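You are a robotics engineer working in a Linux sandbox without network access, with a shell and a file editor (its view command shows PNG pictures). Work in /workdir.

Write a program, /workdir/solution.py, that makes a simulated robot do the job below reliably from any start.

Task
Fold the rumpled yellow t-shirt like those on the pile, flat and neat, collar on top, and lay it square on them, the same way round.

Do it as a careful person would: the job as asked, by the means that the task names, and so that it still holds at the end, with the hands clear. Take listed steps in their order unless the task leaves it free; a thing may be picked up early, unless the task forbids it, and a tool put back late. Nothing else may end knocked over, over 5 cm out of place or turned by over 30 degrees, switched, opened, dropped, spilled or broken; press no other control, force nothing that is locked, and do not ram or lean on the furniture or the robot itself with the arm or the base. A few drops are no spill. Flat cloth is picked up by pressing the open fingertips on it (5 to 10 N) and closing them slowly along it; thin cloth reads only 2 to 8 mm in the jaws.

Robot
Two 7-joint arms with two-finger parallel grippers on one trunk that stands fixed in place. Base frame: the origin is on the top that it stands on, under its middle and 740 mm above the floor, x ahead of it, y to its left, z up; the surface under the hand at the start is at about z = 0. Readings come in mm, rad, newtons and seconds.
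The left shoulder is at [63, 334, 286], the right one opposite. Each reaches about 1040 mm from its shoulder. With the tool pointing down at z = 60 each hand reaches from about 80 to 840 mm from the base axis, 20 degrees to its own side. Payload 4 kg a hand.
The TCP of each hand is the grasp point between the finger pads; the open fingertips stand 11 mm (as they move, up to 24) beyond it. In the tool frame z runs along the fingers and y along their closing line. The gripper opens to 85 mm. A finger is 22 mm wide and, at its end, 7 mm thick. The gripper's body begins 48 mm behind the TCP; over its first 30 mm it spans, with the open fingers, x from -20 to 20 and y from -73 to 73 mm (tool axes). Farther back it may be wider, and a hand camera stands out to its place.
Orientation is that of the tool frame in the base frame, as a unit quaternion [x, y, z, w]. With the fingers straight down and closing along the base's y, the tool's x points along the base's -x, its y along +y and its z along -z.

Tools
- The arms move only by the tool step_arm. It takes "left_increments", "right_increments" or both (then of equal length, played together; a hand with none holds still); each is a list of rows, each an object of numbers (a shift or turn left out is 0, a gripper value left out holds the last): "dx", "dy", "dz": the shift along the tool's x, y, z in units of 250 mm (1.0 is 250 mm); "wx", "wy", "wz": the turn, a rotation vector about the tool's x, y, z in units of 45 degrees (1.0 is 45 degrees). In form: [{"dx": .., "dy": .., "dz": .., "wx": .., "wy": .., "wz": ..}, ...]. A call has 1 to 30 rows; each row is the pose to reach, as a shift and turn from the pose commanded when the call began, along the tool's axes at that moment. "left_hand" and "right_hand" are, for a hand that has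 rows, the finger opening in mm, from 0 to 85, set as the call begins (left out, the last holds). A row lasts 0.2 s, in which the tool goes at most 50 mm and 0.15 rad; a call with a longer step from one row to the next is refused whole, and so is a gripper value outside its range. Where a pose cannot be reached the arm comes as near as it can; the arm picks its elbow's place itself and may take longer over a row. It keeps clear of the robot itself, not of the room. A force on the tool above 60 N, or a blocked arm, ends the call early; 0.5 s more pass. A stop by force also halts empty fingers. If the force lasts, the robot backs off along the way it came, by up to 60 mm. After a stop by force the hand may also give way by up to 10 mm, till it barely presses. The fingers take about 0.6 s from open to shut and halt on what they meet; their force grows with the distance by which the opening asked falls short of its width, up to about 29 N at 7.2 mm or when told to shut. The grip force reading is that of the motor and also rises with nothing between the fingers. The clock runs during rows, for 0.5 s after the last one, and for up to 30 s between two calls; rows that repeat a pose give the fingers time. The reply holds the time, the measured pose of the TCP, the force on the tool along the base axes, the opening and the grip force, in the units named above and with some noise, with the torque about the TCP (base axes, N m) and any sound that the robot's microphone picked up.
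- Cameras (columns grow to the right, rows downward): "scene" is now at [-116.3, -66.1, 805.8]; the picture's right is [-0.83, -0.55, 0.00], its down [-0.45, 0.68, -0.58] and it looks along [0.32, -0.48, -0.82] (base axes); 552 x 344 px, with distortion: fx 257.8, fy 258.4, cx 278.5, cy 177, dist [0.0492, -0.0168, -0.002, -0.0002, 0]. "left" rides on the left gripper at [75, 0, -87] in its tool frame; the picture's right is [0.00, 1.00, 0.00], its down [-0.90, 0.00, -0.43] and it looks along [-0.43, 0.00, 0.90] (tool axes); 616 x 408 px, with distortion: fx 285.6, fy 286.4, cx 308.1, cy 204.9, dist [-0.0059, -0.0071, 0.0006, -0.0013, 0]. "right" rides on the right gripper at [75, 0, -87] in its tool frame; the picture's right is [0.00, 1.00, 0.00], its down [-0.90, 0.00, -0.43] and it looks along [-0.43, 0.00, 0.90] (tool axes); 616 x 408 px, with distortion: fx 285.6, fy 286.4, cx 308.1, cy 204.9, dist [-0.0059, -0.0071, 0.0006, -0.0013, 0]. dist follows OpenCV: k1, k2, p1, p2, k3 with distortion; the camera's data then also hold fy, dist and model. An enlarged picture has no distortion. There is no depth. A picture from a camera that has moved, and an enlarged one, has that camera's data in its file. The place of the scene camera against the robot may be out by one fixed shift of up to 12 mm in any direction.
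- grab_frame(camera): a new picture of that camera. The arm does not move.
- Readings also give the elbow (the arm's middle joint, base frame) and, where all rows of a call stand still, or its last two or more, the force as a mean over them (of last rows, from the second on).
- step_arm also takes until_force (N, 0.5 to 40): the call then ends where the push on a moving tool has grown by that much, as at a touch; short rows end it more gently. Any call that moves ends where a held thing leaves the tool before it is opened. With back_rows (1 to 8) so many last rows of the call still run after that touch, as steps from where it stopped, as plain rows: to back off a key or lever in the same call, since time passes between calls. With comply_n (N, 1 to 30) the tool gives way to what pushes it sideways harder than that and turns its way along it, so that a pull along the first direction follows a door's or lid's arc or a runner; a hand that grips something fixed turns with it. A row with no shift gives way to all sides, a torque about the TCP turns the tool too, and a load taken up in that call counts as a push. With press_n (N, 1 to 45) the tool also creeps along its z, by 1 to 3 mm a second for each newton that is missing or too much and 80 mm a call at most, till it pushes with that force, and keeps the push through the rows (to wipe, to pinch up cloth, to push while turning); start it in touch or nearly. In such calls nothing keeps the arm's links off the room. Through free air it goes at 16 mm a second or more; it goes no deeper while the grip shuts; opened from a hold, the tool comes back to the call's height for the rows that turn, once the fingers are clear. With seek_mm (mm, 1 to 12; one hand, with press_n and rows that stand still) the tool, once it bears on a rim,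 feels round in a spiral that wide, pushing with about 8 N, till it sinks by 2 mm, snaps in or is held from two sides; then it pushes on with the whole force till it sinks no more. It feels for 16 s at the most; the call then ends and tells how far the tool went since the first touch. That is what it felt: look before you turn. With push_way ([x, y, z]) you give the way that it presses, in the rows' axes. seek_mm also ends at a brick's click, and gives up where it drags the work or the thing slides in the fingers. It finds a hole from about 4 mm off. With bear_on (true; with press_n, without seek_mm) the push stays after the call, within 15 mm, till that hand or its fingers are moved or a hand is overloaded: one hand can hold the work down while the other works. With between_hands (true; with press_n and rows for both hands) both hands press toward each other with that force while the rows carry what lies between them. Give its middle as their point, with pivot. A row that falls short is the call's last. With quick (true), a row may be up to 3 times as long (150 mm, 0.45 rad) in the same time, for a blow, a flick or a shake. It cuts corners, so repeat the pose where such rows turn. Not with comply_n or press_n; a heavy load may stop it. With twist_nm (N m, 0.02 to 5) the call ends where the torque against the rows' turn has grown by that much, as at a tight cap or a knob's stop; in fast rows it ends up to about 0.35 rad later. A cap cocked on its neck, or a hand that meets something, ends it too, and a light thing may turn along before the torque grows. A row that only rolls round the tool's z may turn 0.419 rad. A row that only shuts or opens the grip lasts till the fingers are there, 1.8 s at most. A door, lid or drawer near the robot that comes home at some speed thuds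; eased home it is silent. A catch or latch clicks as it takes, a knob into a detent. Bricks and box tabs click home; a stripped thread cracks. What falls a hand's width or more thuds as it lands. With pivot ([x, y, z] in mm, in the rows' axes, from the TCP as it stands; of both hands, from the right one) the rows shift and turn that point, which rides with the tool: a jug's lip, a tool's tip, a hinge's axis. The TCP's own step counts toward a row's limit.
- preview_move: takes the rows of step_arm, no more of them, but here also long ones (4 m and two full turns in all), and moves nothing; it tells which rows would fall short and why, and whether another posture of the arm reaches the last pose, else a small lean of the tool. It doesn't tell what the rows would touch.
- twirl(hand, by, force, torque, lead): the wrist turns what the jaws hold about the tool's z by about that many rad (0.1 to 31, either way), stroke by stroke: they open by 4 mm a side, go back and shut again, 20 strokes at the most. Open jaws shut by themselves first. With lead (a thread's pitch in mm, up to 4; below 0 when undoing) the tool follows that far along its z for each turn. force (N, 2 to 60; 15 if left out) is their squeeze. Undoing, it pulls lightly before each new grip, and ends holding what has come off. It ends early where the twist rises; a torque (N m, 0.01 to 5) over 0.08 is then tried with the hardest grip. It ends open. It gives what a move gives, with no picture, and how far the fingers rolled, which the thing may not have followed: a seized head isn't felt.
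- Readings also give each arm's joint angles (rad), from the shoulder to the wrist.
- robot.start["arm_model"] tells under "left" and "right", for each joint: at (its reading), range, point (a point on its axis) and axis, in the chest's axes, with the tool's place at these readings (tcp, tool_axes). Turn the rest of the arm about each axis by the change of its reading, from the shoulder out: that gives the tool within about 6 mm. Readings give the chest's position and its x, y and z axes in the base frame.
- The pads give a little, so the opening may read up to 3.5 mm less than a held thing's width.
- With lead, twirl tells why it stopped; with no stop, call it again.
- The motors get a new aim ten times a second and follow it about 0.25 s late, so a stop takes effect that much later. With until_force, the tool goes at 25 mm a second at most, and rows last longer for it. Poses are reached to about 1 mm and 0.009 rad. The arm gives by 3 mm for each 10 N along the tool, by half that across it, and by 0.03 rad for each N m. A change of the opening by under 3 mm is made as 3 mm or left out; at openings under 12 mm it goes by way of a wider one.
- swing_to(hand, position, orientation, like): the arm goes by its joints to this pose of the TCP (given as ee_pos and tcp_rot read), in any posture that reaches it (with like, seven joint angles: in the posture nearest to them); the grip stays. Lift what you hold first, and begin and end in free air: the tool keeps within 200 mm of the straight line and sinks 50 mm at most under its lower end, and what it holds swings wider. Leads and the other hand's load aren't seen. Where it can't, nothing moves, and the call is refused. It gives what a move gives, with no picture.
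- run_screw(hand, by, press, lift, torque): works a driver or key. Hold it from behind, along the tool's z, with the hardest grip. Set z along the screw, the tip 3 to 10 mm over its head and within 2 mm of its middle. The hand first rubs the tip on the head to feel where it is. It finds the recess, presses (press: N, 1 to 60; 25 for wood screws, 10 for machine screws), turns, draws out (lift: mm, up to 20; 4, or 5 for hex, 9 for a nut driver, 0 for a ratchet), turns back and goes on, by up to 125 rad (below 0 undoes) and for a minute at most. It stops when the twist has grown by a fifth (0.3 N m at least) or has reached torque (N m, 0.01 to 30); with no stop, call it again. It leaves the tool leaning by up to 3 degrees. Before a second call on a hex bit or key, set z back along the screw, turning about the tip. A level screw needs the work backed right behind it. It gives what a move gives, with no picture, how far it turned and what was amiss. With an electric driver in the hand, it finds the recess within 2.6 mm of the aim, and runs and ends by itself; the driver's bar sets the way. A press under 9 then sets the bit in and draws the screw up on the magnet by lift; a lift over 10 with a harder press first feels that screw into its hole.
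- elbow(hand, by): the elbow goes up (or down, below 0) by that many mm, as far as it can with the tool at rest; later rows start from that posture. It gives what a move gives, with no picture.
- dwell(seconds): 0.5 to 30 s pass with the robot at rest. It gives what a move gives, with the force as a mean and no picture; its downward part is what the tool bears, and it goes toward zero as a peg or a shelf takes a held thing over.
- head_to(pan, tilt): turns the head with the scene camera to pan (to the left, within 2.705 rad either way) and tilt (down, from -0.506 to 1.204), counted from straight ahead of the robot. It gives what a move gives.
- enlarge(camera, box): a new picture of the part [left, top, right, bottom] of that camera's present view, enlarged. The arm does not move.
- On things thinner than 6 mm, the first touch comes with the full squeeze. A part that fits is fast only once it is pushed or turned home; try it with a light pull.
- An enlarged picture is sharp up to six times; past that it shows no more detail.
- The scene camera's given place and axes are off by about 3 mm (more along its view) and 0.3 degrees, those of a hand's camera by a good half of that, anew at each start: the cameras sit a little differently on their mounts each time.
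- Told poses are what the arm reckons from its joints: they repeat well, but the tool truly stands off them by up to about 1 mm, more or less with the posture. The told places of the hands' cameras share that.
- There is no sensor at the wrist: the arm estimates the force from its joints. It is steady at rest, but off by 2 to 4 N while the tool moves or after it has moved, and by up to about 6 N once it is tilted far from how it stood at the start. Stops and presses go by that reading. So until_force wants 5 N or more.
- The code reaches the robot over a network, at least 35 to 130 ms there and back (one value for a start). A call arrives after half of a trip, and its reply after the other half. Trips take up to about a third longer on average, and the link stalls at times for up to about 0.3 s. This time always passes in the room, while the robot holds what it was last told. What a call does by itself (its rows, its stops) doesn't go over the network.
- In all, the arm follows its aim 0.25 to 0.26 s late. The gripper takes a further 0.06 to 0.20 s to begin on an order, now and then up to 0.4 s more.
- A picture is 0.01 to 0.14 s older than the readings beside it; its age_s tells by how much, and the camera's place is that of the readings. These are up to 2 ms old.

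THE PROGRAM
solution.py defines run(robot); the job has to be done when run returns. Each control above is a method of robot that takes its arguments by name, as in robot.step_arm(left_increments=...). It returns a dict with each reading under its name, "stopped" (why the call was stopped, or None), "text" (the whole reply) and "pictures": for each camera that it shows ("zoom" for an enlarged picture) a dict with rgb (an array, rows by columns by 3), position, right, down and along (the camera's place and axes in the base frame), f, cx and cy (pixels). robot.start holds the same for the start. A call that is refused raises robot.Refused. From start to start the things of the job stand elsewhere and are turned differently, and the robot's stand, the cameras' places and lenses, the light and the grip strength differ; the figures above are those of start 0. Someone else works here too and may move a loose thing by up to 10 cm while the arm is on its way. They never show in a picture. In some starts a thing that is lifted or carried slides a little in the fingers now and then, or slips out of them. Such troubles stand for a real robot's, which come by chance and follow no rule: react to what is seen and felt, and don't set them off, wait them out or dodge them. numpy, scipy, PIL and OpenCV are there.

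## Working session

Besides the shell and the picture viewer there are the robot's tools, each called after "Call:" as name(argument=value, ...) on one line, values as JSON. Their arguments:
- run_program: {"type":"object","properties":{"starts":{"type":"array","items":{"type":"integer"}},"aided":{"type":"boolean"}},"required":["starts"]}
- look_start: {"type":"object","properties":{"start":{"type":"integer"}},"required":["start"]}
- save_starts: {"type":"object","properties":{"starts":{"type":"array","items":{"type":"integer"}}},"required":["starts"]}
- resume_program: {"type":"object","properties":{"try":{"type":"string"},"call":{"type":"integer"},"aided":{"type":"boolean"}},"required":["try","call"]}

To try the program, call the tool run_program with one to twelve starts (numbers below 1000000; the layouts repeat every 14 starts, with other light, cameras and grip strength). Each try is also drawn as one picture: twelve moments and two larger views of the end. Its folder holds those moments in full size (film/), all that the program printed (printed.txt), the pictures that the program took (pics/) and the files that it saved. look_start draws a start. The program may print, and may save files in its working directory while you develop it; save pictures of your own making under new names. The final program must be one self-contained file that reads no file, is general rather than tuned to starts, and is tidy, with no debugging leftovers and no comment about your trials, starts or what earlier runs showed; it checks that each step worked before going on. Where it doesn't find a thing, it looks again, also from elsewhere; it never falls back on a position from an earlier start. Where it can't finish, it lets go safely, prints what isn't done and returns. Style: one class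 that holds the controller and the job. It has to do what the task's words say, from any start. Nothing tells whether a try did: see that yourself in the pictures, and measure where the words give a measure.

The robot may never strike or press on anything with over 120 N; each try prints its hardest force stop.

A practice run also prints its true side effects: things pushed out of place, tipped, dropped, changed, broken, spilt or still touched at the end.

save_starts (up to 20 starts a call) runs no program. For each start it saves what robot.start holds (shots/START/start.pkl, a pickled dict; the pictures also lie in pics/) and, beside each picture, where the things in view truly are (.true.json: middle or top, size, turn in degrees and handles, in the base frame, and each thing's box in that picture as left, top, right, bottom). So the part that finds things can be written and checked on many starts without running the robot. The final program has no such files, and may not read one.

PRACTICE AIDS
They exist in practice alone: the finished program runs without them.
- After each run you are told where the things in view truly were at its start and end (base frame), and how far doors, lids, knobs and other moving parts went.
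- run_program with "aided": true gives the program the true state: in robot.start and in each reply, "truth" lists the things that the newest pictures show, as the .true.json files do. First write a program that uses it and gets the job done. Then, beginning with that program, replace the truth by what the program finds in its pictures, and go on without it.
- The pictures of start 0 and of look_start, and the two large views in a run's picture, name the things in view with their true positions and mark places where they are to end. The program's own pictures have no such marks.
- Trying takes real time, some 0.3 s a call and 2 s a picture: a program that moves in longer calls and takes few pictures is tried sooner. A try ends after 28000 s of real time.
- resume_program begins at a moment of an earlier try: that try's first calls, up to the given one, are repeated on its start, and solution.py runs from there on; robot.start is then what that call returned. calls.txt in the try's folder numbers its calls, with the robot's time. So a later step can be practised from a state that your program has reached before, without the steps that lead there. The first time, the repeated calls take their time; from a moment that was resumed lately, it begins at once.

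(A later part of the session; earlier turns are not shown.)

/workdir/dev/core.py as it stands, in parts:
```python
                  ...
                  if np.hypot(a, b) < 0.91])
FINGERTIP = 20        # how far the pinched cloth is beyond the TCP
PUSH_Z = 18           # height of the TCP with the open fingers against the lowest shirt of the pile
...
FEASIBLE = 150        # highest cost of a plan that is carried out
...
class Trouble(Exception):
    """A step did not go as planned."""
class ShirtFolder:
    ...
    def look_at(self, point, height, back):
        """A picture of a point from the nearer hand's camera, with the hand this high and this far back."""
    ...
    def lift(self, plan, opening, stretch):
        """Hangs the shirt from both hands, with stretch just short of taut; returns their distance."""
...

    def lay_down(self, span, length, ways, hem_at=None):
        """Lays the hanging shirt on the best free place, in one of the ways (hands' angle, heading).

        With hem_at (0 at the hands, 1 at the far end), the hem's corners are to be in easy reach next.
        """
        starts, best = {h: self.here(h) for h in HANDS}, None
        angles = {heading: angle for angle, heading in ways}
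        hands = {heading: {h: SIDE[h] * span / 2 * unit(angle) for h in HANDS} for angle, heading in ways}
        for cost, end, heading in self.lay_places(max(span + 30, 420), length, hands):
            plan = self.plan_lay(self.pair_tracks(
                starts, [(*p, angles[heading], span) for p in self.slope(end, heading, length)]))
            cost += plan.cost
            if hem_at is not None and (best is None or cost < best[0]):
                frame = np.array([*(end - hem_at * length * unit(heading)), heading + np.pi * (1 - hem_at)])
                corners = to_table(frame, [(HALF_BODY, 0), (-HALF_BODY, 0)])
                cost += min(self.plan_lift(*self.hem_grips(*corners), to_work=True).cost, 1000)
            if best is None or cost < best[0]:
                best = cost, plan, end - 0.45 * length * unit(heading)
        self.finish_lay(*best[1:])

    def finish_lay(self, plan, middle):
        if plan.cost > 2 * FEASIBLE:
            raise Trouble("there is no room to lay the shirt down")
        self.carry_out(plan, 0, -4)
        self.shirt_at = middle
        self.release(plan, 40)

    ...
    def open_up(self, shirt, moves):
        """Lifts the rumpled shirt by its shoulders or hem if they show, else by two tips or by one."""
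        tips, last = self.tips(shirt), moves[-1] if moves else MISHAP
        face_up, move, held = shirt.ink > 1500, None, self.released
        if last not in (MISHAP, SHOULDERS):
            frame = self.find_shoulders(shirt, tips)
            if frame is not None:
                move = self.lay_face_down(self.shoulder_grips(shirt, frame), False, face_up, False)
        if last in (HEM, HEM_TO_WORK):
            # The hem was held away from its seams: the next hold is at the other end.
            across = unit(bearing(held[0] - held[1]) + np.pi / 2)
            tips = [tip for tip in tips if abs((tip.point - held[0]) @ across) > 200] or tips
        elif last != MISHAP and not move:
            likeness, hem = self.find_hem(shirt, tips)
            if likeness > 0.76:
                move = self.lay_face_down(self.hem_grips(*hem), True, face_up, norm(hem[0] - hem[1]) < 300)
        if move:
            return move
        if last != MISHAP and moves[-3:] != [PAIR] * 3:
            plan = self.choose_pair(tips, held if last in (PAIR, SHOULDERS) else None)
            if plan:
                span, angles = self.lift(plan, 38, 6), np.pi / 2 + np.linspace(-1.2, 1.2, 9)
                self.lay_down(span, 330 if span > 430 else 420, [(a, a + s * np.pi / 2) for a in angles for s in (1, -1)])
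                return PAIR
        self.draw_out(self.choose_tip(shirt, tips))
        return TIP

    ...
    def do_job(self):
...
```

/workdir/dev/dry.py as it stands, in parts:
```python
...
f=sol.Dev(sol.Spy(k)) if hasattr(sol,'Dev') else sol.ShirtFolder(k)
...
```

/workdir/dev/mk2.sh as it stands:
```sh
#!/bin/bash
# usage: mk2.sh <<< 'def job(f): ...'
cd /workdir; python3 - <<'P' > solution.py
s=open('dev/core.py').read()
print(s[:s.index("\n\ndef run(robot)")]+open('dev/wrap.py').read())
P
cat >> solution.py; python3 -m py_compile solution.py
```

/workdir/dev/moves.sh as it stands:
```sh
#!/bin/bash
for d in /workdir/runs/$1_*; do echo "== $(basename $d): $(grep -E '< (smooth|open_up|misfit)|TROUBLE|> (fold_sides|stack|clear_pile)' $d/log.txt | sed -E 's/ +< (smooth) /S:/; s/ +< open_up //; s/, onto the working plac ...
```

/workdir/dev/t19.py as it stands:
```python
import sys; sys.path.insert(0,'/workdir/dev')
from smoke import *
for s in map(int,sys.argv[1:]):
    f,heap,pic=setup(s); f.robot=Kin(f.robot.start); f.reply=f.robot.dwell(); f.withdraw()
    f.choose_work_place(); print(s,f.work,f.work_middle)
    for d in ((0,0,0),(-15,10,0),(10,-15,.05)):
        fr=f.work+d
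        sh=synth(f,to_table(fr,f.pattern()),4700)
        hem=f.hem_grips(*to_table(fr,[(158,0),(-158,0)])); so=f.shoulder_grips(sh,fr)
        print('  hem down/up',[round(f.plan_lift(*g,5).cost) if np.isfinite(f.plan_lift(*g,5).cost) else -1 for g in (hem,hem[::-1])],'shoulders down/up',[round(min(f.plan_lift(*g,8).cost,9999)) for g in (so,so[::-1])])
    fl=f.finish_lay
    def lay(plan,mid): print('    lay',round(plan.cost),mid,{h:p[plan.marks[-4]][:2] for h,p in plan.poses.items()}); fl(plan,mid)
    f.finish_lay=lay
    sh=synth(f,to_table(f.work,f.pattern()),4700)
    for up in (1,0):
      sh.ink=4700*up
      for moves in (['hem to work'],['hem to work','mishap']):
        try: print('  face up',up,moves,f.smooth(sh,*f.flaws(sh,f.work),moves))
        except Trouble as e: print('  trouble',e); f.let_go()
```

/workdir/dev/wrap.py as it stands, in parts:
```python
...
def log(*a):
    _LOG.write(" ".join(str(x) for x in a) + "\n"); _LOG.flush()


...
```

```bash
cd /workdir; python3 - <<'P'
s=open('dev/core.py').read()
a="to_work=True).cost, 1000)"
assert s.count(a)==1
s=s.replace(a,"to_work=True).cost, 1.5 * FEASIBLE)")
open('dev/core.py','w').write(s)
P
export OMP_NUM_THREADS=1; python3 dev/t19.py 4; rm -f v/s4.png; python3 dev/t14.py 4 0 2
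```

```text
4 [136.   224.    -1.13] [254.   0.]
  hem down/up [8, -1] shoulders down/up [35, 9999]
  hem down/up [11, -1] shoulders down/up [18, 9999]
  hem down/up [6, -1] shoulders down/up [281, 9999]
    lay 387 [249.08 272.67] {'left': array([136.17, 491.44]), 'right': array([416.83, 433.56])}
  trouble there is no room to lay the shirt down
    lay 24 [254.  -23.5] {'left': array([382.04, 149.  ]), 'right': array([122.96, 149.  ])}
  face up 1 ['hem to work', 'mishap'] shoulders
    lay 25 [229.87  25.03] {'left': array([274.7 , 272.54]), 'right': array([ 18.24, 150.14])}
  face up 0 ['hem to work'] hem to work
    lay 7 [158.04 -37.12] {'left': array([360.99,  37.41]), 'right': array([ 291.01, -213.41])}
  face up 0 ['hem to work', 'mishap'] shoulders
4 work [136.   224.    -1.13] mid [254.   0.] 24 [61, 28, 123, 51]
  span 240 3
     cost 21 ends [[392.0, 104.0], [389.0, -130.0]] mid [209. -16.] 0.6
  span 330 3
     cost 18 ends [[392.0, 146.0], [392.0, -178.0]] mid [209. -16.] 0.7
  span 420 7
     cost 42 ends [[392.0, 188.0], [392.0, -220.0]] mid [209. -16.] 0.6
  span 440 8
     cost 11 ends [[368.0, 198.0], [371.0, -233.0]] mid [226. -16.] 0.6
  span 520 4
     cost 34 ends [[392.0, 100.0], [392.0, -426.0]] mid [ 250. -160.] 0.5
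   sh direct 3
     cost 6 ends [[364.0, 45.0], [288.0, -224.0]] mid [158. -37.] 1.0
   hem ind 3
     cost 75 ends [[137.0, 491.0], [416.0, 434.0]] mid [249. 273.] 0.9
   sh ind 3
     cost 48 ends [[394.0, 149.0], [112.0, 149.0]] mid [254. -24.] 1.2
   draw right 6 [ 257.39 -351.48   28.      3.93   -0.2    -0.2 ] [302.   248.    32.     5.23   0.     0.  ] 1
[ 306.1 -444.1]
0 work [198.   216.    -1.19] mid [300.   6.] 14 [15, 22, 48, 13]
  span 240 2
     cost 16 ends [[89.0, 125.0], [86.0, -109.0]] mid [275.   8.] 0.6
  span 330 5
     cost 9 ends [[467.0, 149.0], [467.0, -184.0]] mid [281. -16.] 0.6
  span 420 4
     cost 21 ends [[464.0, 191.0], [467.0, -226.0]] mid [281. -16.] 0.6
  span 440 3
     cost 5 ends [[481.0, 143.0], [357.0, -274.0]] mid [280. -20.] 0.5
  span 520 2
     cost 10 ends [[496.0, 289.0], [345.0, -216.0]] mid [280.  76.] 0.5
   sh direct 3
     cost 11 ends [[467.0, 126.0], [467.0, -164.0]] mid [294. -16.] 1.0
   hem ind 3
     cost 52 ends [[368.0, -216.0], [95.0, -143.0]] mid [278.   3.] 1.1
   sh ind 3
     cost 31 ends [[188.0, -192.0], [461.0, -128.0]] mid [283.  10.] 1.6
   draw right 5 [ 295.85 -359.08   28.      4.19   -0.07   -0.12] [326.   224.    32.     5.45   0.     0.  ] 1
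[ 355.76 -447.76]
2 work [184.     8.     0.56] mid [396. 128.] 14 [27, 29, 5, 10]
  span 240 3
     cost 6 ends [[426.0, 344.0], [559.0, 149.0]] mid [338. 141.] 0.7
  span 330 3
     cost 6 ends [[377.0, 357.0], [560.0, 88.0]] mid [314. 117.] 0.6
  span 420 6
     cost 14 ends [[613.0, 253.0], [375.0, -90.0]] mid [338. 187.] 0.6
  span 440 9
     cost 9 ends [[594.0, 145.0], [244.0, -123.0]] mid [330. 124.] 0.6
  span 520 235
     cost 16 ends [[592.0, 318.0], [108.0, 130.0]] mid [404.  86.] 0.7
   sh direct 3
     cost 5 ends [[391.0, 343.0], [546.0, 105.0]] mid [324. 127.] 1.5
   hem ind 3
     cost 29 ends [[461.0, -69.0], [188.0, -5.0]] mid [374. 147.] 1.8
   sh ind 3
     cost 21 ends [[560.0, 309.0], [287.0, 373.0]] mid [379. 174.] 2.0
   draw left 4 [475.5  306.45  28.     2.62   0.     0.  ] [206.   -64.    32.     1.46   0.     0.  ] 1
[567.31 368.94]
```

View /workdir/v/s4.png

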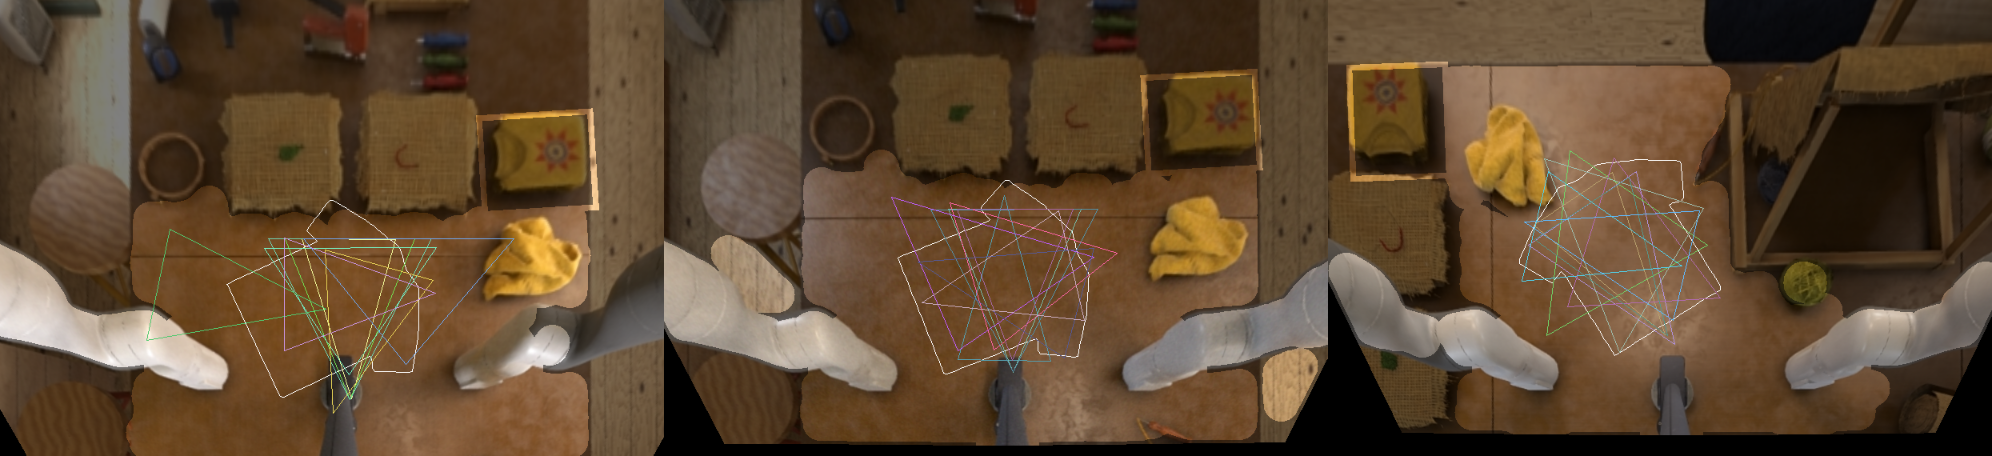

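```bash
cd /workdir; python3 - <<'P'
s=open('dev/core.py').read()
def rep(a,b,n=1):
    global s
    assert s.count(a)==n,(s.count(a),a)
    s=s.replace(a,b)
rep('''    def lay_down(self, span, length, ways, hem_at=None):
        """Lays the hanging shirt on the best free place, in one of the ways (hands' angle, heading).
''','''    def lay_down(self, span, length, ways=ANY_WAY, hem_at=None):
        """Lays the hanging shirt on the best free place, if possible in one of the ways (hands' angle, heading).
''')
rep("""        self.finish_lay(*best[1:])
""","""        if best[1].cost > 2 * FEASIBLE and ways is not ANY_WAY:
            self.lay_down(span, length)
        else:
            self.finish_lay(*best[1:])
""")
rep("""                span, angles = self.lift(plan, 38, 6), np.pi / 2 + np.linspace(-1.2, 1.2, 9)
                self.lay_down(span, 330 if span > 430 else 420, [(a, a + s * np.pi / 2) for a in angles for s in (1, -1)])
""","""                span = self.lift(plan, 38, 6)
                self.lay_down(span, 330 if span > 430 else 420)
""")
rep("""FINGERTIP = 20 ""","""ANY_WAY = [(np.pi / 2 + a, np.pi * back + a) for a in np.linspace(-1.2, 1.2, 9) for back in (0, 1)]
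FINGERTIP = 20 """)
open('dev/core.py','w').write(s)
P
cat > dev/job35.py <<'P'
def job(f):
    global ATTEMPTS
    ATTEMPTS = 2
    mode = int(abs(f.robot.start["pictures"]["scene"]["f"]) * 10) % 3
    log("MODE", mode)
    if mode == 0:
        plain = f.check_packet
        def check(toward):
            out = plain(toward)
            if not f.failures and f.robot.t < 520: raise Trouble("forced packet")
            return out
        f.check_packet = check
    else:
        plain = f.misfit
        def misfit():
            out = plain()
            return 99 if not f.failures and f.robot.t < 640 else out
        f.misfit = misfit
    f.do_job()
    f.look_at(f.pile.frame[:2], 400, 400)
P
export OMP_NUM_THREADS=1; dev/mk2.sh < dev/job35.py; python3 dev/t19.py 4 | tail -9; sed -i 's/off=40/off=40/' dev/dry.py; python3 dev/dry.py 0 1 | tail -32; python3 dev/dry.py 2 | tail -30; grep -c . /tmp/dry2/log.txt
```

```text
  hem down/up [6, -1] shoulders down/up [281, 9999]
    lay 86 [180.5 -16. ] {'left': array([374.  , 127.44]), 'right': array([ 374.  , -159.44])}
  face up 1 ['hem to work'] hem
    lay 24 [254.  -23.5] {'left': array([382.04, 149.  ]), 'right': array([122.96, 149.  ])}
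  face up 1 ['hem to work', 'mishap'] shoulders
    lay 25 [229.87  25.03] {'left': array([274.7 , 272.54]), 'right': array([ 18.24, 150.14])}
  face up 0 ['hem to work'] hem to work
    lay 7 [158.04 -37.12] {'left': array([360.99,  37.41]), 'right': array([ 291.01, -213.41])}
  face up 0 ['hem to work', 'mishap'] shoulders
[0s 22r] > lay_face_down (((451.91, 153.23, 28, 0.43), (466.10, -110.77, 28, -0.47)), False, False, True)
[0s 23r] > choose_pair (({point=[124. 146.] fill=0.27}, {point=[ 314. -150.] fill=0.29}, {point=[ 476. -134.] fill=0.35}, {point=[ 380. -156.] fill=0.
[0s 24r] > lay_face_down (((338.07, 261.26, 28, 1.95), (68.23, 152.97, 28, 1.95)), True, False, False)
[0s 24r] > fold ({cost=47.76}, 26, the side)
[0s 25r] > fold ({cost=13.27}, 26, the side)
[0s 25r] > fold ({cost=21.26}, 38, the hem)
[0s 41r] > push ([ 445.24 -502.37    1.65])
[0s 41r] > push ([ 431.44 -322.9     1.65])
[0s 41r] > turn_over ({area=41880 box=((316.48, -80.21), (186.44, 225.81), 21.80) middle=[317.01 -80.32] squareness=0.99 ink=0}, [316.48 -80.21  -1.19
  TROUBLE in misfit the print of the shirt does not lie like those on the pile
  TROUBLE in attempt the print of the shirt does not lie like those on the pile
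[0s 41r] > let_go ()
[0s 41r] > push ([ 445.24 -502.37    1.65])
[0s 42r] > push ([ 684.54 -483.96    1.65])
[0s 42r] > clear_pile ()
[0s 42r] > draw_out ((669.35, -429.54, 76, 1.67))
[0s 43r] > draw_out ((294.45, -361.50, 28, 2.62))
[0s 44r] > lay_face_down (((359.89, -225.75, 28, -0.72), (544.23, -17.52, 28, -0.72)), True, False, True)
[0s 44r] > lay_face_down (((100.49, -11.61, 28, 2.92), (264.23, 204.59, 28, 2.02)), False, False, False)
[0s 46r] > choose_pair (({point=[ 206. -152.] fill=0.25}, {point=[ 394. -116.] fill=0.27}, {point=[ 146. -100.] fill=0.30}, {point=[450. 112.] fill=0.
[0s 48r] > lay_face_down (((254.47, 207.31, 28, 2.75), (134.15, -82.22, 28, 2.75)), True, False, False)
[0s 48r] > choose_pair (({point=[ 190. -118.] fill=0.31}, {point=[458. -36.] fill=0.31}, {point=[ 214. -198.] fill=0.36}), None)
[0s 49r] > lay_face_down (((338.07, 261.26, 28, 1.95), (68.23, 152.97, 28, 1.95)), True, False, False)
[0s 50r] > fold ({cost=47.76}, 26, the side)
[0s 50r] > fold ({cost=13.27}, 26, the side)
[0s 50r] > fold ({cost=21.26}, 38, the hem)
[0s 59r] > push ([ 454.24 -513.37    1.69])
[0s 59r] > push ([ 432.67 -334.66    1.69])
[0s 60r] > turn_over ({area=41880 box=((316.48, -80.21), (186.44, 225.81), 21.80) middle=[317.01 -80.32] squareness=0.99 ink=0}, [316.48 -80.21  -1.19
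[0s 60r] > push ([ 454.24 -513.37    1.69])
[0s 60r] > push ([ 672.66 -487.01    1.69])

[0s 23r] > choose_pair (({point=[506. -36.] fill=0.28}, {point=[498.  82.] fill=0.30}, {point=[510. 268.] fill=0.32}, {point=[234.  96.] fill=0.33}, {
[0s 24r] > lay_face_down (((594.13, 32.47, 28, -0.65), (355.06, -91.03, 28, -1.55)), False, False, False)
[0s 26r] > lay_face_down (((576.78, 33.16, 28, -0.73), (326.01, -63.00, 28, -1.63)), False, False, False)
[0s 28r] > choose_pair (({point=[410. 370.] fill=0.23}, {point=[ 402. -122.] fill=0.29}, {point=[168. 234.] fill=0.30}, {point=[296. -58.] fill=0.33},
[0s 30r] > lay_face_down (((113.93, 139.28, 28, 3.70), (268.35, -108.35, 28, 3.70)), True, False, False)
[0s 30r] > fold ({cost=4.58}, 26, the side)
[0s 31r] > fold ({cost=9.41}, 26, the side)
[0s 31r] > fold ({cost=28.19}, 38, the hem)
[0s 43r] > push ([704.57 331.81  -3.08])
[0s 44r] > turn_over ({area=41584 box=((454.99, 176.98), (223.62, 185.89), 32.11) middle=[455. 177.] squareness=1.00 ink=0}, [454.99 176.98   0.56])
[0s 44r] > push ([683.37 671.15  -3.08])
  TROUBLE in attempt the shirt does not lie square on the pile
[0s 44r] > let_go ()
[0s 44r] > clear_pile ()
[0s 44r] > draw_out ((633.13, 661.75, 76, -3.04))
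[0s 45r] > draw_out ((475.50, 306.45, 28, -2.09))
[0s 46r] > lay_face_down (((167.43, 147.27, 28, 3.70), (318.35, -95.15, 28, 3.70)), True, False, False)
[0s 47r] > choose_pair (({point=[402. 316.] fill=0.28}, {point=[478. 136.] fill=0.30}, {point=[484. -26.] fill=0.33}, {point=[480.  50.] fill=0.42}), 
[0s 48r] > lay_face_down (((173.71, 128.45, 28, 3.79), (343.15, -95.80, 28, 3.79)), True, False, False)
[0s 48r] > choose_pair (({point=[566.   0.] fill=0.31}, {point=[430. 326.] fill=0.31}, {point=[494. 246.] fill=0.35}, {point=[530.  78.] fill=0.39}), 
[0s 49r] > lay_face_down (((113.93, 139.28, 28, 3.70), (268.35, -108.35, 28, 3.70)), True, False, False)
[0s 49r] > fold ({cost=4.58}, 26, the side)
[0s 50r] > fold ({cost=9.41}, 26, the side)
[0s 50r] > fold ({cost=28.19}, 38, the hem)
[0s 56r] > push ([650.69 661.96  -3.02])
[0s 56r] > push ([691.63 334.51  -3.02])
[0s 56r] > turn_over ({area=41584 box=((454.99, 176.98), (223.62, 185.89), 32.11) middle=[455. 177.] squareness=1.00 ink=0}, [454.99 176.98   0.56])
[0s 56r] > push ([650.69 661.96  -3.02])
[0s 57r] > push ([690.38 666.92  -3.02])

1003
```

Call:
run_program(starts=[42,43,44,45,46,47,48,49,50,51,52,53], aided=true)

```text
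start 42: the program ran to its end; ended at 609 s after 256 calls; force stops 0; side effects: none; picture: runs/035_start42/film.png
truly, at the start (base frame, mm): yellow t-shirt middle [379.0, -457.0, 26.0], its own corners (two of the hem, then the upper outer ends) [[362.0, -449.0, 1.0], [391.0, -510.0, 1.0], [409.0, -547.0, 5.0], [321.0, -378.0, 1.0]], the middle of its top edge [369.0, -572.0, 1.0], 24% lying open; heart practice frame middle [681.0, -187.0, 25.0], turned 90.0 degrees; leaf practice frame middle [678.0, 139.0, 25.0], turned 90.0 degrees; folded yellow t-shirt middle [682.0, -485.0, 31.0], turned 1.0 degrees; folded yellow t-shirt middle [689.0, -474.0, 10.0], turned -1.0 degrees
truly, at the end (base frame, mm): yellow t-shirt middle [682.0, -493.0, 55.0], its own corners (two of the hem, then the upper outer ends) [[638.0, -401.0, 50.0], [727.0, -407.0, 48.0], [721.0, -435.0, 57.0], [624.0, -459.0, 56.0]], the middle of its top edge [682.0, -378.0, 37.0], 27% lying open
truly, parts that move: staple gun lever turns from 0 (shut) to 20 (open) degrees: -0 at the start, -0 to -0 on the way, -0 at the end
Attempt 1 failed: something is in the way of the fingers.
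The shirt lies folded on the pile.

start 43: the program ran to its end; ended at 840 s after 359 calls; force stops 0; side effects: none; picture: runs/035_start43/film.png
truly, at the start (base frame, mm): yellow t-shirt middle [396.0, -374.0, 26.0], its own corners (two of the hem, then the upper outer ends) [[378.0, -368.0, 1.0], [414.0, -424.0, 1.0], [438.0, -460.0, 5.0], [327.0, -303.0, 1.0]], the middle of its top edge [401.0, -489.0, 1.0], 24% lying open; heart practice frame middle [681.0, -187.0, 25.0], turned 90.0 degrees; leaf practice frame middle [678.0, 139.0, 25.0], turned 90.0 degrees; folded yellow t-shirt middle [682.0, -485.0, 31.0], turned 1.0 degrees; folded yellow t-shirt middle [689.0, -474.0, 10.0], turned -1.0 degrees
truly, at the end (base frame, mm): yellow t-shirt middle [295.0, -48.0, 14.0], its own corners (two of the hem, then the upper outer ends) [[309.0, -176.0, 3.0], [385.0, -127.0, 2.0], [330.0, -56.0, 17.0], [252.0, -89.0, 9.0]], the middle of its top edge [345.0, -130.0, 2.0], 26% lying open
Attempt 1 failed: forced packet.
Attempt 2 failed: the pile cannot be brought within reach of both hands.
Not done: the shirt does not lie neatly folded on the pile.

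start 44: the program ran to its end; ended at 981 s after 421 calls; force stops 0; side effects: none; picture: runs/035_start44/film.png
truly, at the start (base frame, mm): yellow t-shirt middle [574.0, 393.0, 26.0], its own corners (two of the hem, then the upper outer ends) [[567.0, 375.0, 1.0], [625.0, 408.0, 1.0], [661.0, 430.0, 5.0], [500.0, 327.0, 1.0]], the middle of its top edge [689.0, 392.0, 1.0], 24% lying open; heart practice frame middle [387.0, 681.0, 25.0], turned 180.0 degrees; folded yellow t-shirt middle [685.0, 681.0, 31.0], turned 91.0 degrees; punch needle middle [447.0, 875.0, 11.0], turned -178.0 degrees; folded yellow t-shirt middle [674.0, 689.0, 10.0], turned 89.0 degrees; maple punch needle middle [581.0, -86.0, 11.0], turned 155.0 degrees; punch needle middle [447.0, 927.0, 11.0], turned 176.0 degrees; punch needle middle [447.0, 979.0, 11.0], turned 180.0 degrees; yarn ball middle [505.0, -252.0, 34.0], turned -150.0 degrees; leaf practice frame middle [61.0, 678.0, 25.0], turned 180.0 degrees
truly, at the end (base frame, mm): yellow t-shirt middle [715.0, 692.0, 54.0], its own corners (two of the hem, then the upper outer ends) [[619.0, 626.0, 51.0], [617.0, 710.0, 51.0], [679.0, 724.0, 61.0], [724.0, 683.0, 57.0]], the middle of its top edge [601.0, 698.0, 47.0], 26% lying open
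Attempt 1 failed: forced packet.
Attempt 2 failed: the shirt does not lie square on the pile.
Not done: the shirt does not lie neatly folded on the pile.

start 45: the program ran to its end; ended at 992 s after 433 calls; force stops 0; side effects: none; picture: runs/035_start45/film.png
truly, at the start (base frame, mm): yellow t-shirt middle [583.0, 387.0, 26.0], its own corners (two of the hem, then the upper outer ends) [[577.0, 369.0, 1.0], [634.0, 405.0, 1.0], [669.0, 428.0, 5.0], [512.0, 319.0, 1.0]], the middle of its top edge [698.0, 391.0, 1.0], 24% lying open; heart practice frame middle [387.0, 681.0, 25.0], turned 180.0 degrees; maple punch needle middle [581.0, -86.0, 11.0], turned 155.0 degrees; folded yellow t-shirt middle [685.0, 681.0, 31.0], turned 91.0 degrees; yarn ball middle [505.0, -252.0, 34.0], turned -150.0 degrees; folded yellow t-shirt middle [674.0, 689.0, 10.0], turned 89.0 degrees; punch needle middle [447.0, 875.0, 11.0], turned -178.0 degrees
truly, at the end (base frame, mm): yellow t-shirt middle [692.0, 685.0, 55.0], its own corners (two of the hem, then the upper outer ends) [[633.0, 645.0, 50.0], [621.0, 742.0, 49.0], [671.0, 681.0, 70.0], [649.0, 636.0, 60.0]], the middle of its top edge [563.0, 691.0, 33.0], 29% lying open
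Attempt 1 failed: forced packet.
The shirt lies folded on the pile.

start 46: the program ran to its end; ended at 700 s after 271 calls; force stops 0; side effects: print tee is still touched; picture: runs/035_start46/film.png
truly, at the start (base frame, mm): yellow t-shirt middle [324.0, -465.0, 26.0], its own corners (two of the hem, then the upper outer ends) [[307.0, -457.0, 1.0], [334.0, -517.0, 1.0], [352.0, -556.0, 5.0], [266.0, -385.0, 1.0]], the middle of its top edge [312.0, -579.0, 1.0], 24% lying open; folded yellow t-shirt middle [582.0, -485.0, 31.0], turned 1.0 degrees; folded yellow t-shirt middle [589.0, -474.0, 10.0], turned -1.0 degrees; heart practice frame middle [581.0, -186.0, 25.0], turned 90.0 degrees; leaf practice frame middle [578.0, 139.0, 25.0], turned 90.0 degrees
truly, at the end (base frame, mm): yellow t-shirt middle [250.0, -93.0, 4.0], its own corners (two of the hem, then the upper outer ends) [[-16.0, -146.0, 11.0], [116.0, 123.0, 8.0], [451.0, 58.0, 6.0], [260.0, -295.0, 1.0]], the middle of its top edge [423.0, -176.0, 2.0], 92% lying open
truly, parts that move: staple gun lever turns from 0 (shut) to 20 (open) degrees: -0 at the start, -0 to -0 on the way, -0 at the end
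Trying again: something is in the way of the fingers.
Attempt 1 failed: something is in the way of the fingers.
Attempt 2 failed: something is in the way of the fingers.
Not done: the shirt does not lie neatly folded on the pile.

start 47: the program ran to its end; ended at 759 s after 297 calls; force stops 0; side effects: none; picture: runs/035_start47/film.png
truly, at the start (base frame, mm): yellow t-shirt middle [610.0, 389.0, 26.0], its own corners (two of the hem, then the upper outer ends) [[601.0, 372.0, 1.0], [663.0, 398.0, 1.0], [701.0, 415.0, 5.0], [529.0, 332.0, 1.0]], the middle of its top edge [725.0, 374.0, 1.0], 24% lying open; heart practice frame middle [387.0, 681.0, 25.0], turned 180.0 degrees; folded yellow t-shirt middle [685.0, 681.0, 31.0], turned 91.0 degrees; folded yellow t-shirt middle [674.0, 689.0, 10.0], turned 89.0 degrees; punch needle middle [447.0, 875.0, 11.0], turned -178.0 degrees; maple punch needle middle [581.0, -86.0, 11.0], turned 155.0 degrees; yarn ball middle [505.0, -252.0, 34.0], turned -150.0 degrees; punch needle middle [447.0, 927.0, 11.0], turned 176.0 degrees
truly, at the end (base frame, mm): yellow t-shirt middle [706.0, 682.0, 56.0], its own corners (two of the hem, then the upper outer ends) [[607.0, 649.0, 56.0], [625.0, 699.0, 57.0], [692.0, 738.0, 57.0], [671.0, 642.0, 51.0]], the middle of its top edge [589.0, 694.0, 44.0], 25% lying open
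The shirt lies folded on the pile.

start 48: the program ran to its end; ended at 1654 s after 709 calls; force stops 0; side effects: none; picture: runs/035_start48/film.png
truly, at the start (base frame, mm): yellow t-shirt middle [377.0, -485.0, 26.0], its own corners (two of the hem, then the upper outer ends) [[358.0, -486.0, 1.0], [412.0, -525.0, 1.0], [447.0, -549.0, 5.0], [287.0, -445.0, 1.0]], the middle of its top edge [424.0, -590.0, 1.0], 24% lying open; folded yellow t-shirt middle [682.0, -485.0, 31.0], turned 1.0 degrees; folded yellow t-shirt middle [689.0, -474.0, 10.0], turned -1.0 degrees; heart practice frame middle [681.0, -186.0, 25.0], turned 90.0 degrees
truly, at the end (base frame, mm): yellow t-shirt middle [677.0, -487.0, 57.0], its own corners (two of the hem, then the upper outer ends) [[627.0, -420.0, 49.0], [741.0, -396.0, 44.0], [680.0, -454.0, 61.0], [678.0, -447.0, 50.0]], the middle of its top edge [684.0, -366.0, 42.0], 28% lying open
truly, parts that move: staple gun lever turns from 0 (shut) to 20 (open) degrees: -0 at the start, -0 to -0 on the way, -0 at the end
Attempt 1 failed: the shirt would not lie flat.
Trying again: something is in the way of the fingers.
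The shirt lies folded on the pile.

start 49: the program ran to its end; ended at 988 s after 412 calls; force stops 0; side effects: none; picture: runs/035_start49/film.png
truly, at the start (base frame, mm): yellow t-shirt middle [597.0, 374.0, 26.0], its own corners (two of the hem, then the upper outer ends) [[593.0, 355.0, 1.0], [646.0, 396.0, 1.0], [679.0, 422.0, 5.0], [532.0, 299.0, 1.0]], the middle of its top edge [711.0, 388.0, 1.0], 24% lying open; heart practice frame middle [337.0, 681.0, 25.0], turned 180.0 degrees; maple punch needle middle [531.0, -86.0, 11.0], turned 155.0 degrees; yarn ball middle [455.0, -252.0, 34.0], turned -150.0 degrees; folded yellow t-shirt middle [635.0, 681.0, 31.0], turned 91.0 degrees; folded yellow t-shirt middle [624.0, 689.0, 10.0], turned 89.0 degrees
truly, at the end (base frame, mm): yellow t-shirt middle [643.0, 686.0, 56.0], its own corners (two of the hem, then the upper outer ends) [[566.0, 627.0, 45.0], [562.0, 737.0, 51.0], [618.0, 739.0, 51.0], [608.0, 644.0, 57.0]], the middle of its top edge [522.0, 688.0, 43.0], 28% lying open
Attempt 1 failed: the folded shirt is not neat.
The shirt lies folded on the pile.

start 50: the program ran to its end; ended at 1691 s after 711 calls; force stops 0; side effects: none; picture: runs/035_start50/film.png
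truly, at the start (base frame, mm): yellow t-shirt middle [404.0, -424.0, 26.0], its own corners (two of the hem, then the upper outer ends) [[386.0, -417.0, 1.0], [420.0, -475.0, 1.0], [442.0, -511.0, 5.0], [339.0, -350.0, 1.0]], the middle of its top edge [404.0, -539.0, 1.0], 24% lying open; folded yellow t-shirt middle [682.0, -485.0, 31.0], turned 1.0 degrees; heart practice frame middle [681.0, -186.0, 25.0], turned 90.0 degrees; folded yellow t-shirt middle [689.0, -474.0, 10.0], turned -1.0 degrees; leaf practice frame middle [678.0, 140.0, 25.0], turned 90.0 degrees
truly, at the end (base frame, mm): yellow t-shirt middle [681.0, -498.0, 55.0], its own corners (two of the hem, then the upper outer ends) [[607.0, -417.0, 48.0], [741.0, -409.0, 43.0], [761.0, -452.0, 61.0], [670.0, -471.0, 60.0]], the middle of its top edge [692.0, -376.0, 43.0], 31% lying open
Trying again: an arm was held up.
Attempt 1 failed: the shirt does not lie square on the pile.
Trying again: the shirt slipped out of the fingers.
The shirt lies folded on the pile.

start 51: the program ran to its end; ended at 1247 s after 521 calls; force stops 0; side effects: none; picture: runs/035_start51/film.png
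truly, at the start (base frame, mm): yellow t-shirt middle [397.0, -470.0, 26.0], its own corners (two of the hem, then the upper outer ends) [[382.0, -458.0, 1.0], [399.0, -523.0, 1.0], [411.0, -564.0, 5.0], [353.0, -381.0, 1.0]], the middle of its top edge [367.0, -581.0, 1.0], 23% lying open; heart practice frame middle [681.0, -187.0, 25.0], turned 90.0 degrees; leaf practice frame middle [678.0, 139.0, 25.0], turned 90.0 degrees; folded yellow t-shirt middle [682.0, -485.0, 31.0], turned 1.0 degrees; folded yellow t-shirt middle [689.0, -474.0, 10.0], turned -1.0 degrees
truly, at the end (base frame, mm): yellow t-shirt middle [688.0, -494.0, 59.0], its own corners (two of the hem, then the upper outer ends) [[654.0, -399.0, 43.0], [729.0, -394.0, 46.0], [738.0, -456.0, 60.0], [637.0, -511.0, 59.0]], the middle of its top edge [700.0, -381.0, 43.0], 25% lying open
Trying again: an arm was held up.
Attempt 1 failed: the shirt does not lie square on the pile.
The shirt lies folded on the pile.

start 52: the program ran to its end; ended at 1301 s after 555 calls; force stops 0; side effects: none; picture: runs/035_start52/film.png
truly, at the start (base frame, mm): yellow t-shirt middle [365.0, -445.0, 26.0], its own corners (two of the hem, then the upper outer ends) [[346.0, -445.0, 1.0], [399.0, -486.0, 1.0], [433.0, -512.0, 5.0], [277.0, -400.0, 1.0]], the middle of its top edge [408.0, -552.0, 1.0], 24% lying open; folded yellow t-shirt middle [682.0, -485.0, 31.0], turned 1.0 degrees; folded yellow t-shirt middle [689.0, -474.0, 10.0], turned -1.0 degrees
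truly, at the end (base frame, mm): yellow t-shirt middle [683.0, -483.0, 56.0], its own corners (two of the hem, then the upper outer ends) [[630.0, -386.0, 49.0], [730.0, -412.0, 55.0], [694.0, -442.0, 58.0], [749.0, -454.0, 57.0]], the middle of its top edge [673.0, -369.0, 43.0], 26% lying open
truly, parts that move: staple gun lever turns from 0 (shut) to 20 (open) degrees: -0 at the start, -0 to -0 on the way, -0 at the end
Attempt 1 failed: the folded shirt is not neat.
Trying again: an arm was held up.
Trying again: an arm was held up.
The shirt lies folded on the pile.

start 53: the program ran to its end; ended at 1339 s after 546 calls; force stops 0; side effects: none; picture: runs/035_start53/film.png
truly, at the start (base frame, mm): yellow t-shirt middle [505.0, -504.0, 26.0], its own corners (two of the hem, then the upper outer ends) [[487.0, -498.0, 1.0], [521.0, -555.0, 1.0], [544.0, -590.0, 5.0], [438.0, -431.0, 1.0]], the middle of its top edge [507.0, -619.0, 1.0], 24% lying open; folded yellow t-shirt middle [782.0, -585.0, 31.0], turned 1.0 degrees; folded yellow t-shirt middle [789.0, -574.0, 10.0], turned -1.0 degrees
truly, at the end (base frame, mm): yellow t-shirt middle [784.0, -594.0, 57.0], its own corners (two of the hem, then the upper outer ends) [[745.0, -501.0, 43.0], [848.0, -501.0, 50.0], [810.0, -533.0, 65.0], [759.0, -586.0, 50.0]], the middle of its top edge [789.0, -484.0, 43.0], 27% lying open
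Attempt 1 failed: the shirt does not lie square on the pile.
The shirt lies folded on the pile.
```

```bash
cd /workdir; dev/moves.sh 035; grep -H -E '< check_packet|TROUBLE in check_packet' runs/035_*/log.txt | cut -c6-200
```

```text
== 035_start42: tip pair hemW fold_sides !pinch !fold !fold_sides !attempt S:hemW fold_sides stack misfit=11.56  END 1860.
== 035_start43: tip pair hemW S:shoulders S:hemW fold_sides !fold_in_half !attempt tip pair pair S:shoulders S:hemW fold_sides stack !choose_route !stack !attempt  END 3262.
== 035_start44: tip pair pair S:hemW S:hemW S:shoulders S:hemW fold_sides !fold_in_half !attempt tip pair pair S:hemW fold_sides stack misfit=28.36 !attempt  END 3556.
== 035_start45: tip pair hemW S:hemW fold_sides !fold_in_half !attempt tip pair pair pair tip pair hemW fold_sides stack misfit=17.26  END 3740.
== 035_start46: tip pair !pinch !lift !open_up tip pair pair S:shoulders S:hemW S:shoulders S:hemW fold_sides !pinch !fold !fold_sides !attempt S:hemW fold_sides !pinch !fold !fold_sides !attempt  END 3246.
== 035_start47: tip pair pair S:shoulders S:hemW S:hemW S:shoulders S:hemW fold_sides stack misfit=12.00  END 2845.
== 035_start48: tip pair pair pair tip pair pair pair tip pair pair pair tip pair !spread_out !attempt tip pair pair !pinch !lift !open_up tip pair pair pair S:shoulders S:hemW fold_sides stack misfit=11.60  END 5131.
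== 035_start49: tip pair pair shoulders S:hemW fold_sides !check_packet !fold_in_half !attempt tip pair pair S:shoulders S:hemW fold_sides stack misfit=10.02  END 3423.
== 035_start50: tip pair hemW !pinch !lift !lay_face_down !smooth S:shoulders S:hemW fold_sides stack misfit=13.57 !attempt clear_pile tip pair pair pair tip pair !lift !open_up tip pair pair S:shoulders S:hemW fold_sides stack misfit=19.04  END 4921.
== 035_start51: tip pair hemW !pinch !lift !lay_face_down !smooth S:shoulders S:hemW fold_sides stack misfit=7.19 !attempt clear_pile tip pair hemW shoulders S:hemW fold_sides stack misfit=6.77  END 3720.
== 035_start52: tip pair pair hemW fold_sides !check_packet !fold_in_half !attempt tip pair pair !pinch !lift !lay_face_down !open_up tip pair pair pair hemW !pinch !lift !lay_face_down !smooth S:shoulders S:hemW fold_sides stack misfit=6.27  END 4350.
== 035_start53: tip pair hemW S:hem S:shoulders S:hemW fold_sides stack misfit=13.22 !attempt clear_pile tip pair pair S:hemW S:hemW fold_sides stack misfit=9.80  END 4089.
035_start42/log.txt:   < check_packet ({area=35672.00 box=((334.16, -86.82), (182.91, 212.76), 21.14) middle=[333.98 -85.06] squareness=0.92 ink=0.00}, [334.16 -86.82  -1.2 ])
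035_start43/log.txt:   < check_packet ({area=36780.00 box=((331.25, -50.11), (186.37, 216.28), 32.47) middle=[333. -50.] squareness=0.91 ink=0.00}, [331.25 -50.11  -1.  ])
035_start43/log.txt:   < check_packet ({area=35620.00 box=((303.24, -52.99), (181.92, 212.13), 29.90) middle=[300.3  -46.84] squareness=0.92 ink=0.00}, [303.24 -52.99  -1.05])
035_start44/log.txt:   < check_packet ({area=36316.00 box=((424.53, 183.04), (214.76, 184.42), 41.91) middle=[421.95 177.15] squareness=0.92 ink=0.00}, [424.53 183.04   0.73])
035_start44/log.txt:   < check_packet ({area=39568.00 box=((429.69, 179.46), (217.44, 196.92), 33.69) middle=[422.33 179.25] squareness=0.92 ink=0.00}, [429.69 179.46   0.59])
035_start45/log.txt:   < check_packet ({area=37336.00 box=((450.12, 174.49), (217.75, 189.53), 42.58) middle=[447.44 170.7 ] squareness=0.90 ink=0.00}, [450.12 174.49   0.74])
035_start45/log.txt:   < check_packet ({area=36584.00 box=((458.98, 168.85), (219.11, 185.59), 37.69) middle=[451.97 166.76] squareness=0.90 ink=0.00}, [458.98 168.85   0.66])
035_start47/log.txt:   < check_packet ({area=34156.00 box=((472.73, 75.58), (179.50, 207.69), 66.11) middle=[468.4  70.3] squareness=0.92 ink=0.00}, [472.73  75.58  -0.42])
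035_start48/log.txt:   < check_packet ({area=36884.00 box=((319.44, -90.32), (182.83, 222.88), 19.80) middle=[322.04 -84.05] squareness=0.91 ink=0.00}, [319.44 -90.32  -1.23])
035_start49/log.txt:  TROUBLE in check_packet the folded shirt is not neat
035_start49/log.txt:   < check_packet ({area=35920.00 box=((453.47, 203.37), (207.92, 190.56), 32.20) middle=[440. 201.] squareness=0.91 ink=0.00}, [453.47 203.37   0.56])
035_start50/log.txt:   < check_packet ({area=35680.00 box=((316.84, -85.00), (178.38, 215.12), 24.78) middle=[318.06 -81.97] squareness=0.93 ink=0.00}, [316.84 -85.    -1.14])
035_start50/log.txt:   < check_packet ({area=39964.00 box=((315.88, -87.44), (202.28, 218.80), 22.54) middle=[317.65 -75.3 ] squareness=0.90 ink=0.00}, [315.88 -87.44  -1.18])
035_start51/log.txt:   < check_packet ({area=35148.00 box=((331.40, -89.80), (183.36, 213.77), 26.57) middle=[332.53 -87.14] squareness=0.90 ink=0.00}, [331.4  -89.8   -1.11])
035_start51/log.txt:   < check_packet ({area=33840.00 box=((317.99, -100.19), (170.37, 221.72), 22.91) middle=[318. -96.] squareness=0.90 ink=0.00}, [ 317.99 -100.19   -1.17])
035_start52/log.txt:  TROUBLE in check_packet the folded shirt is not neat
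035_start52/log.txt:   < check_packet ({area=36212.00 box=((334.46, -82.78), (179.62, 223.47), 19.26) middle=[337. -80.] squareness=0.90 ink=0.00}, [334.46 -82.78  -1.23])
035_start53/log.txt:   < check_packet ({area=36468.00 box=((443.00, -21.00), (175.36, 220.62), 45.00) middle=[441.23 -17.23] squareness=0.94 ink=0.00}, [443.   -21.    -0.79])
035_start53/log.txt:   < check_packet ({area=36164.00 box=((421.89, -22.51), (181.28, 213.75), 43.26) middle=[423.44 -19.66] squareness=0.93 ink=0.00}, [421.89 -22.51  -0.82])
```

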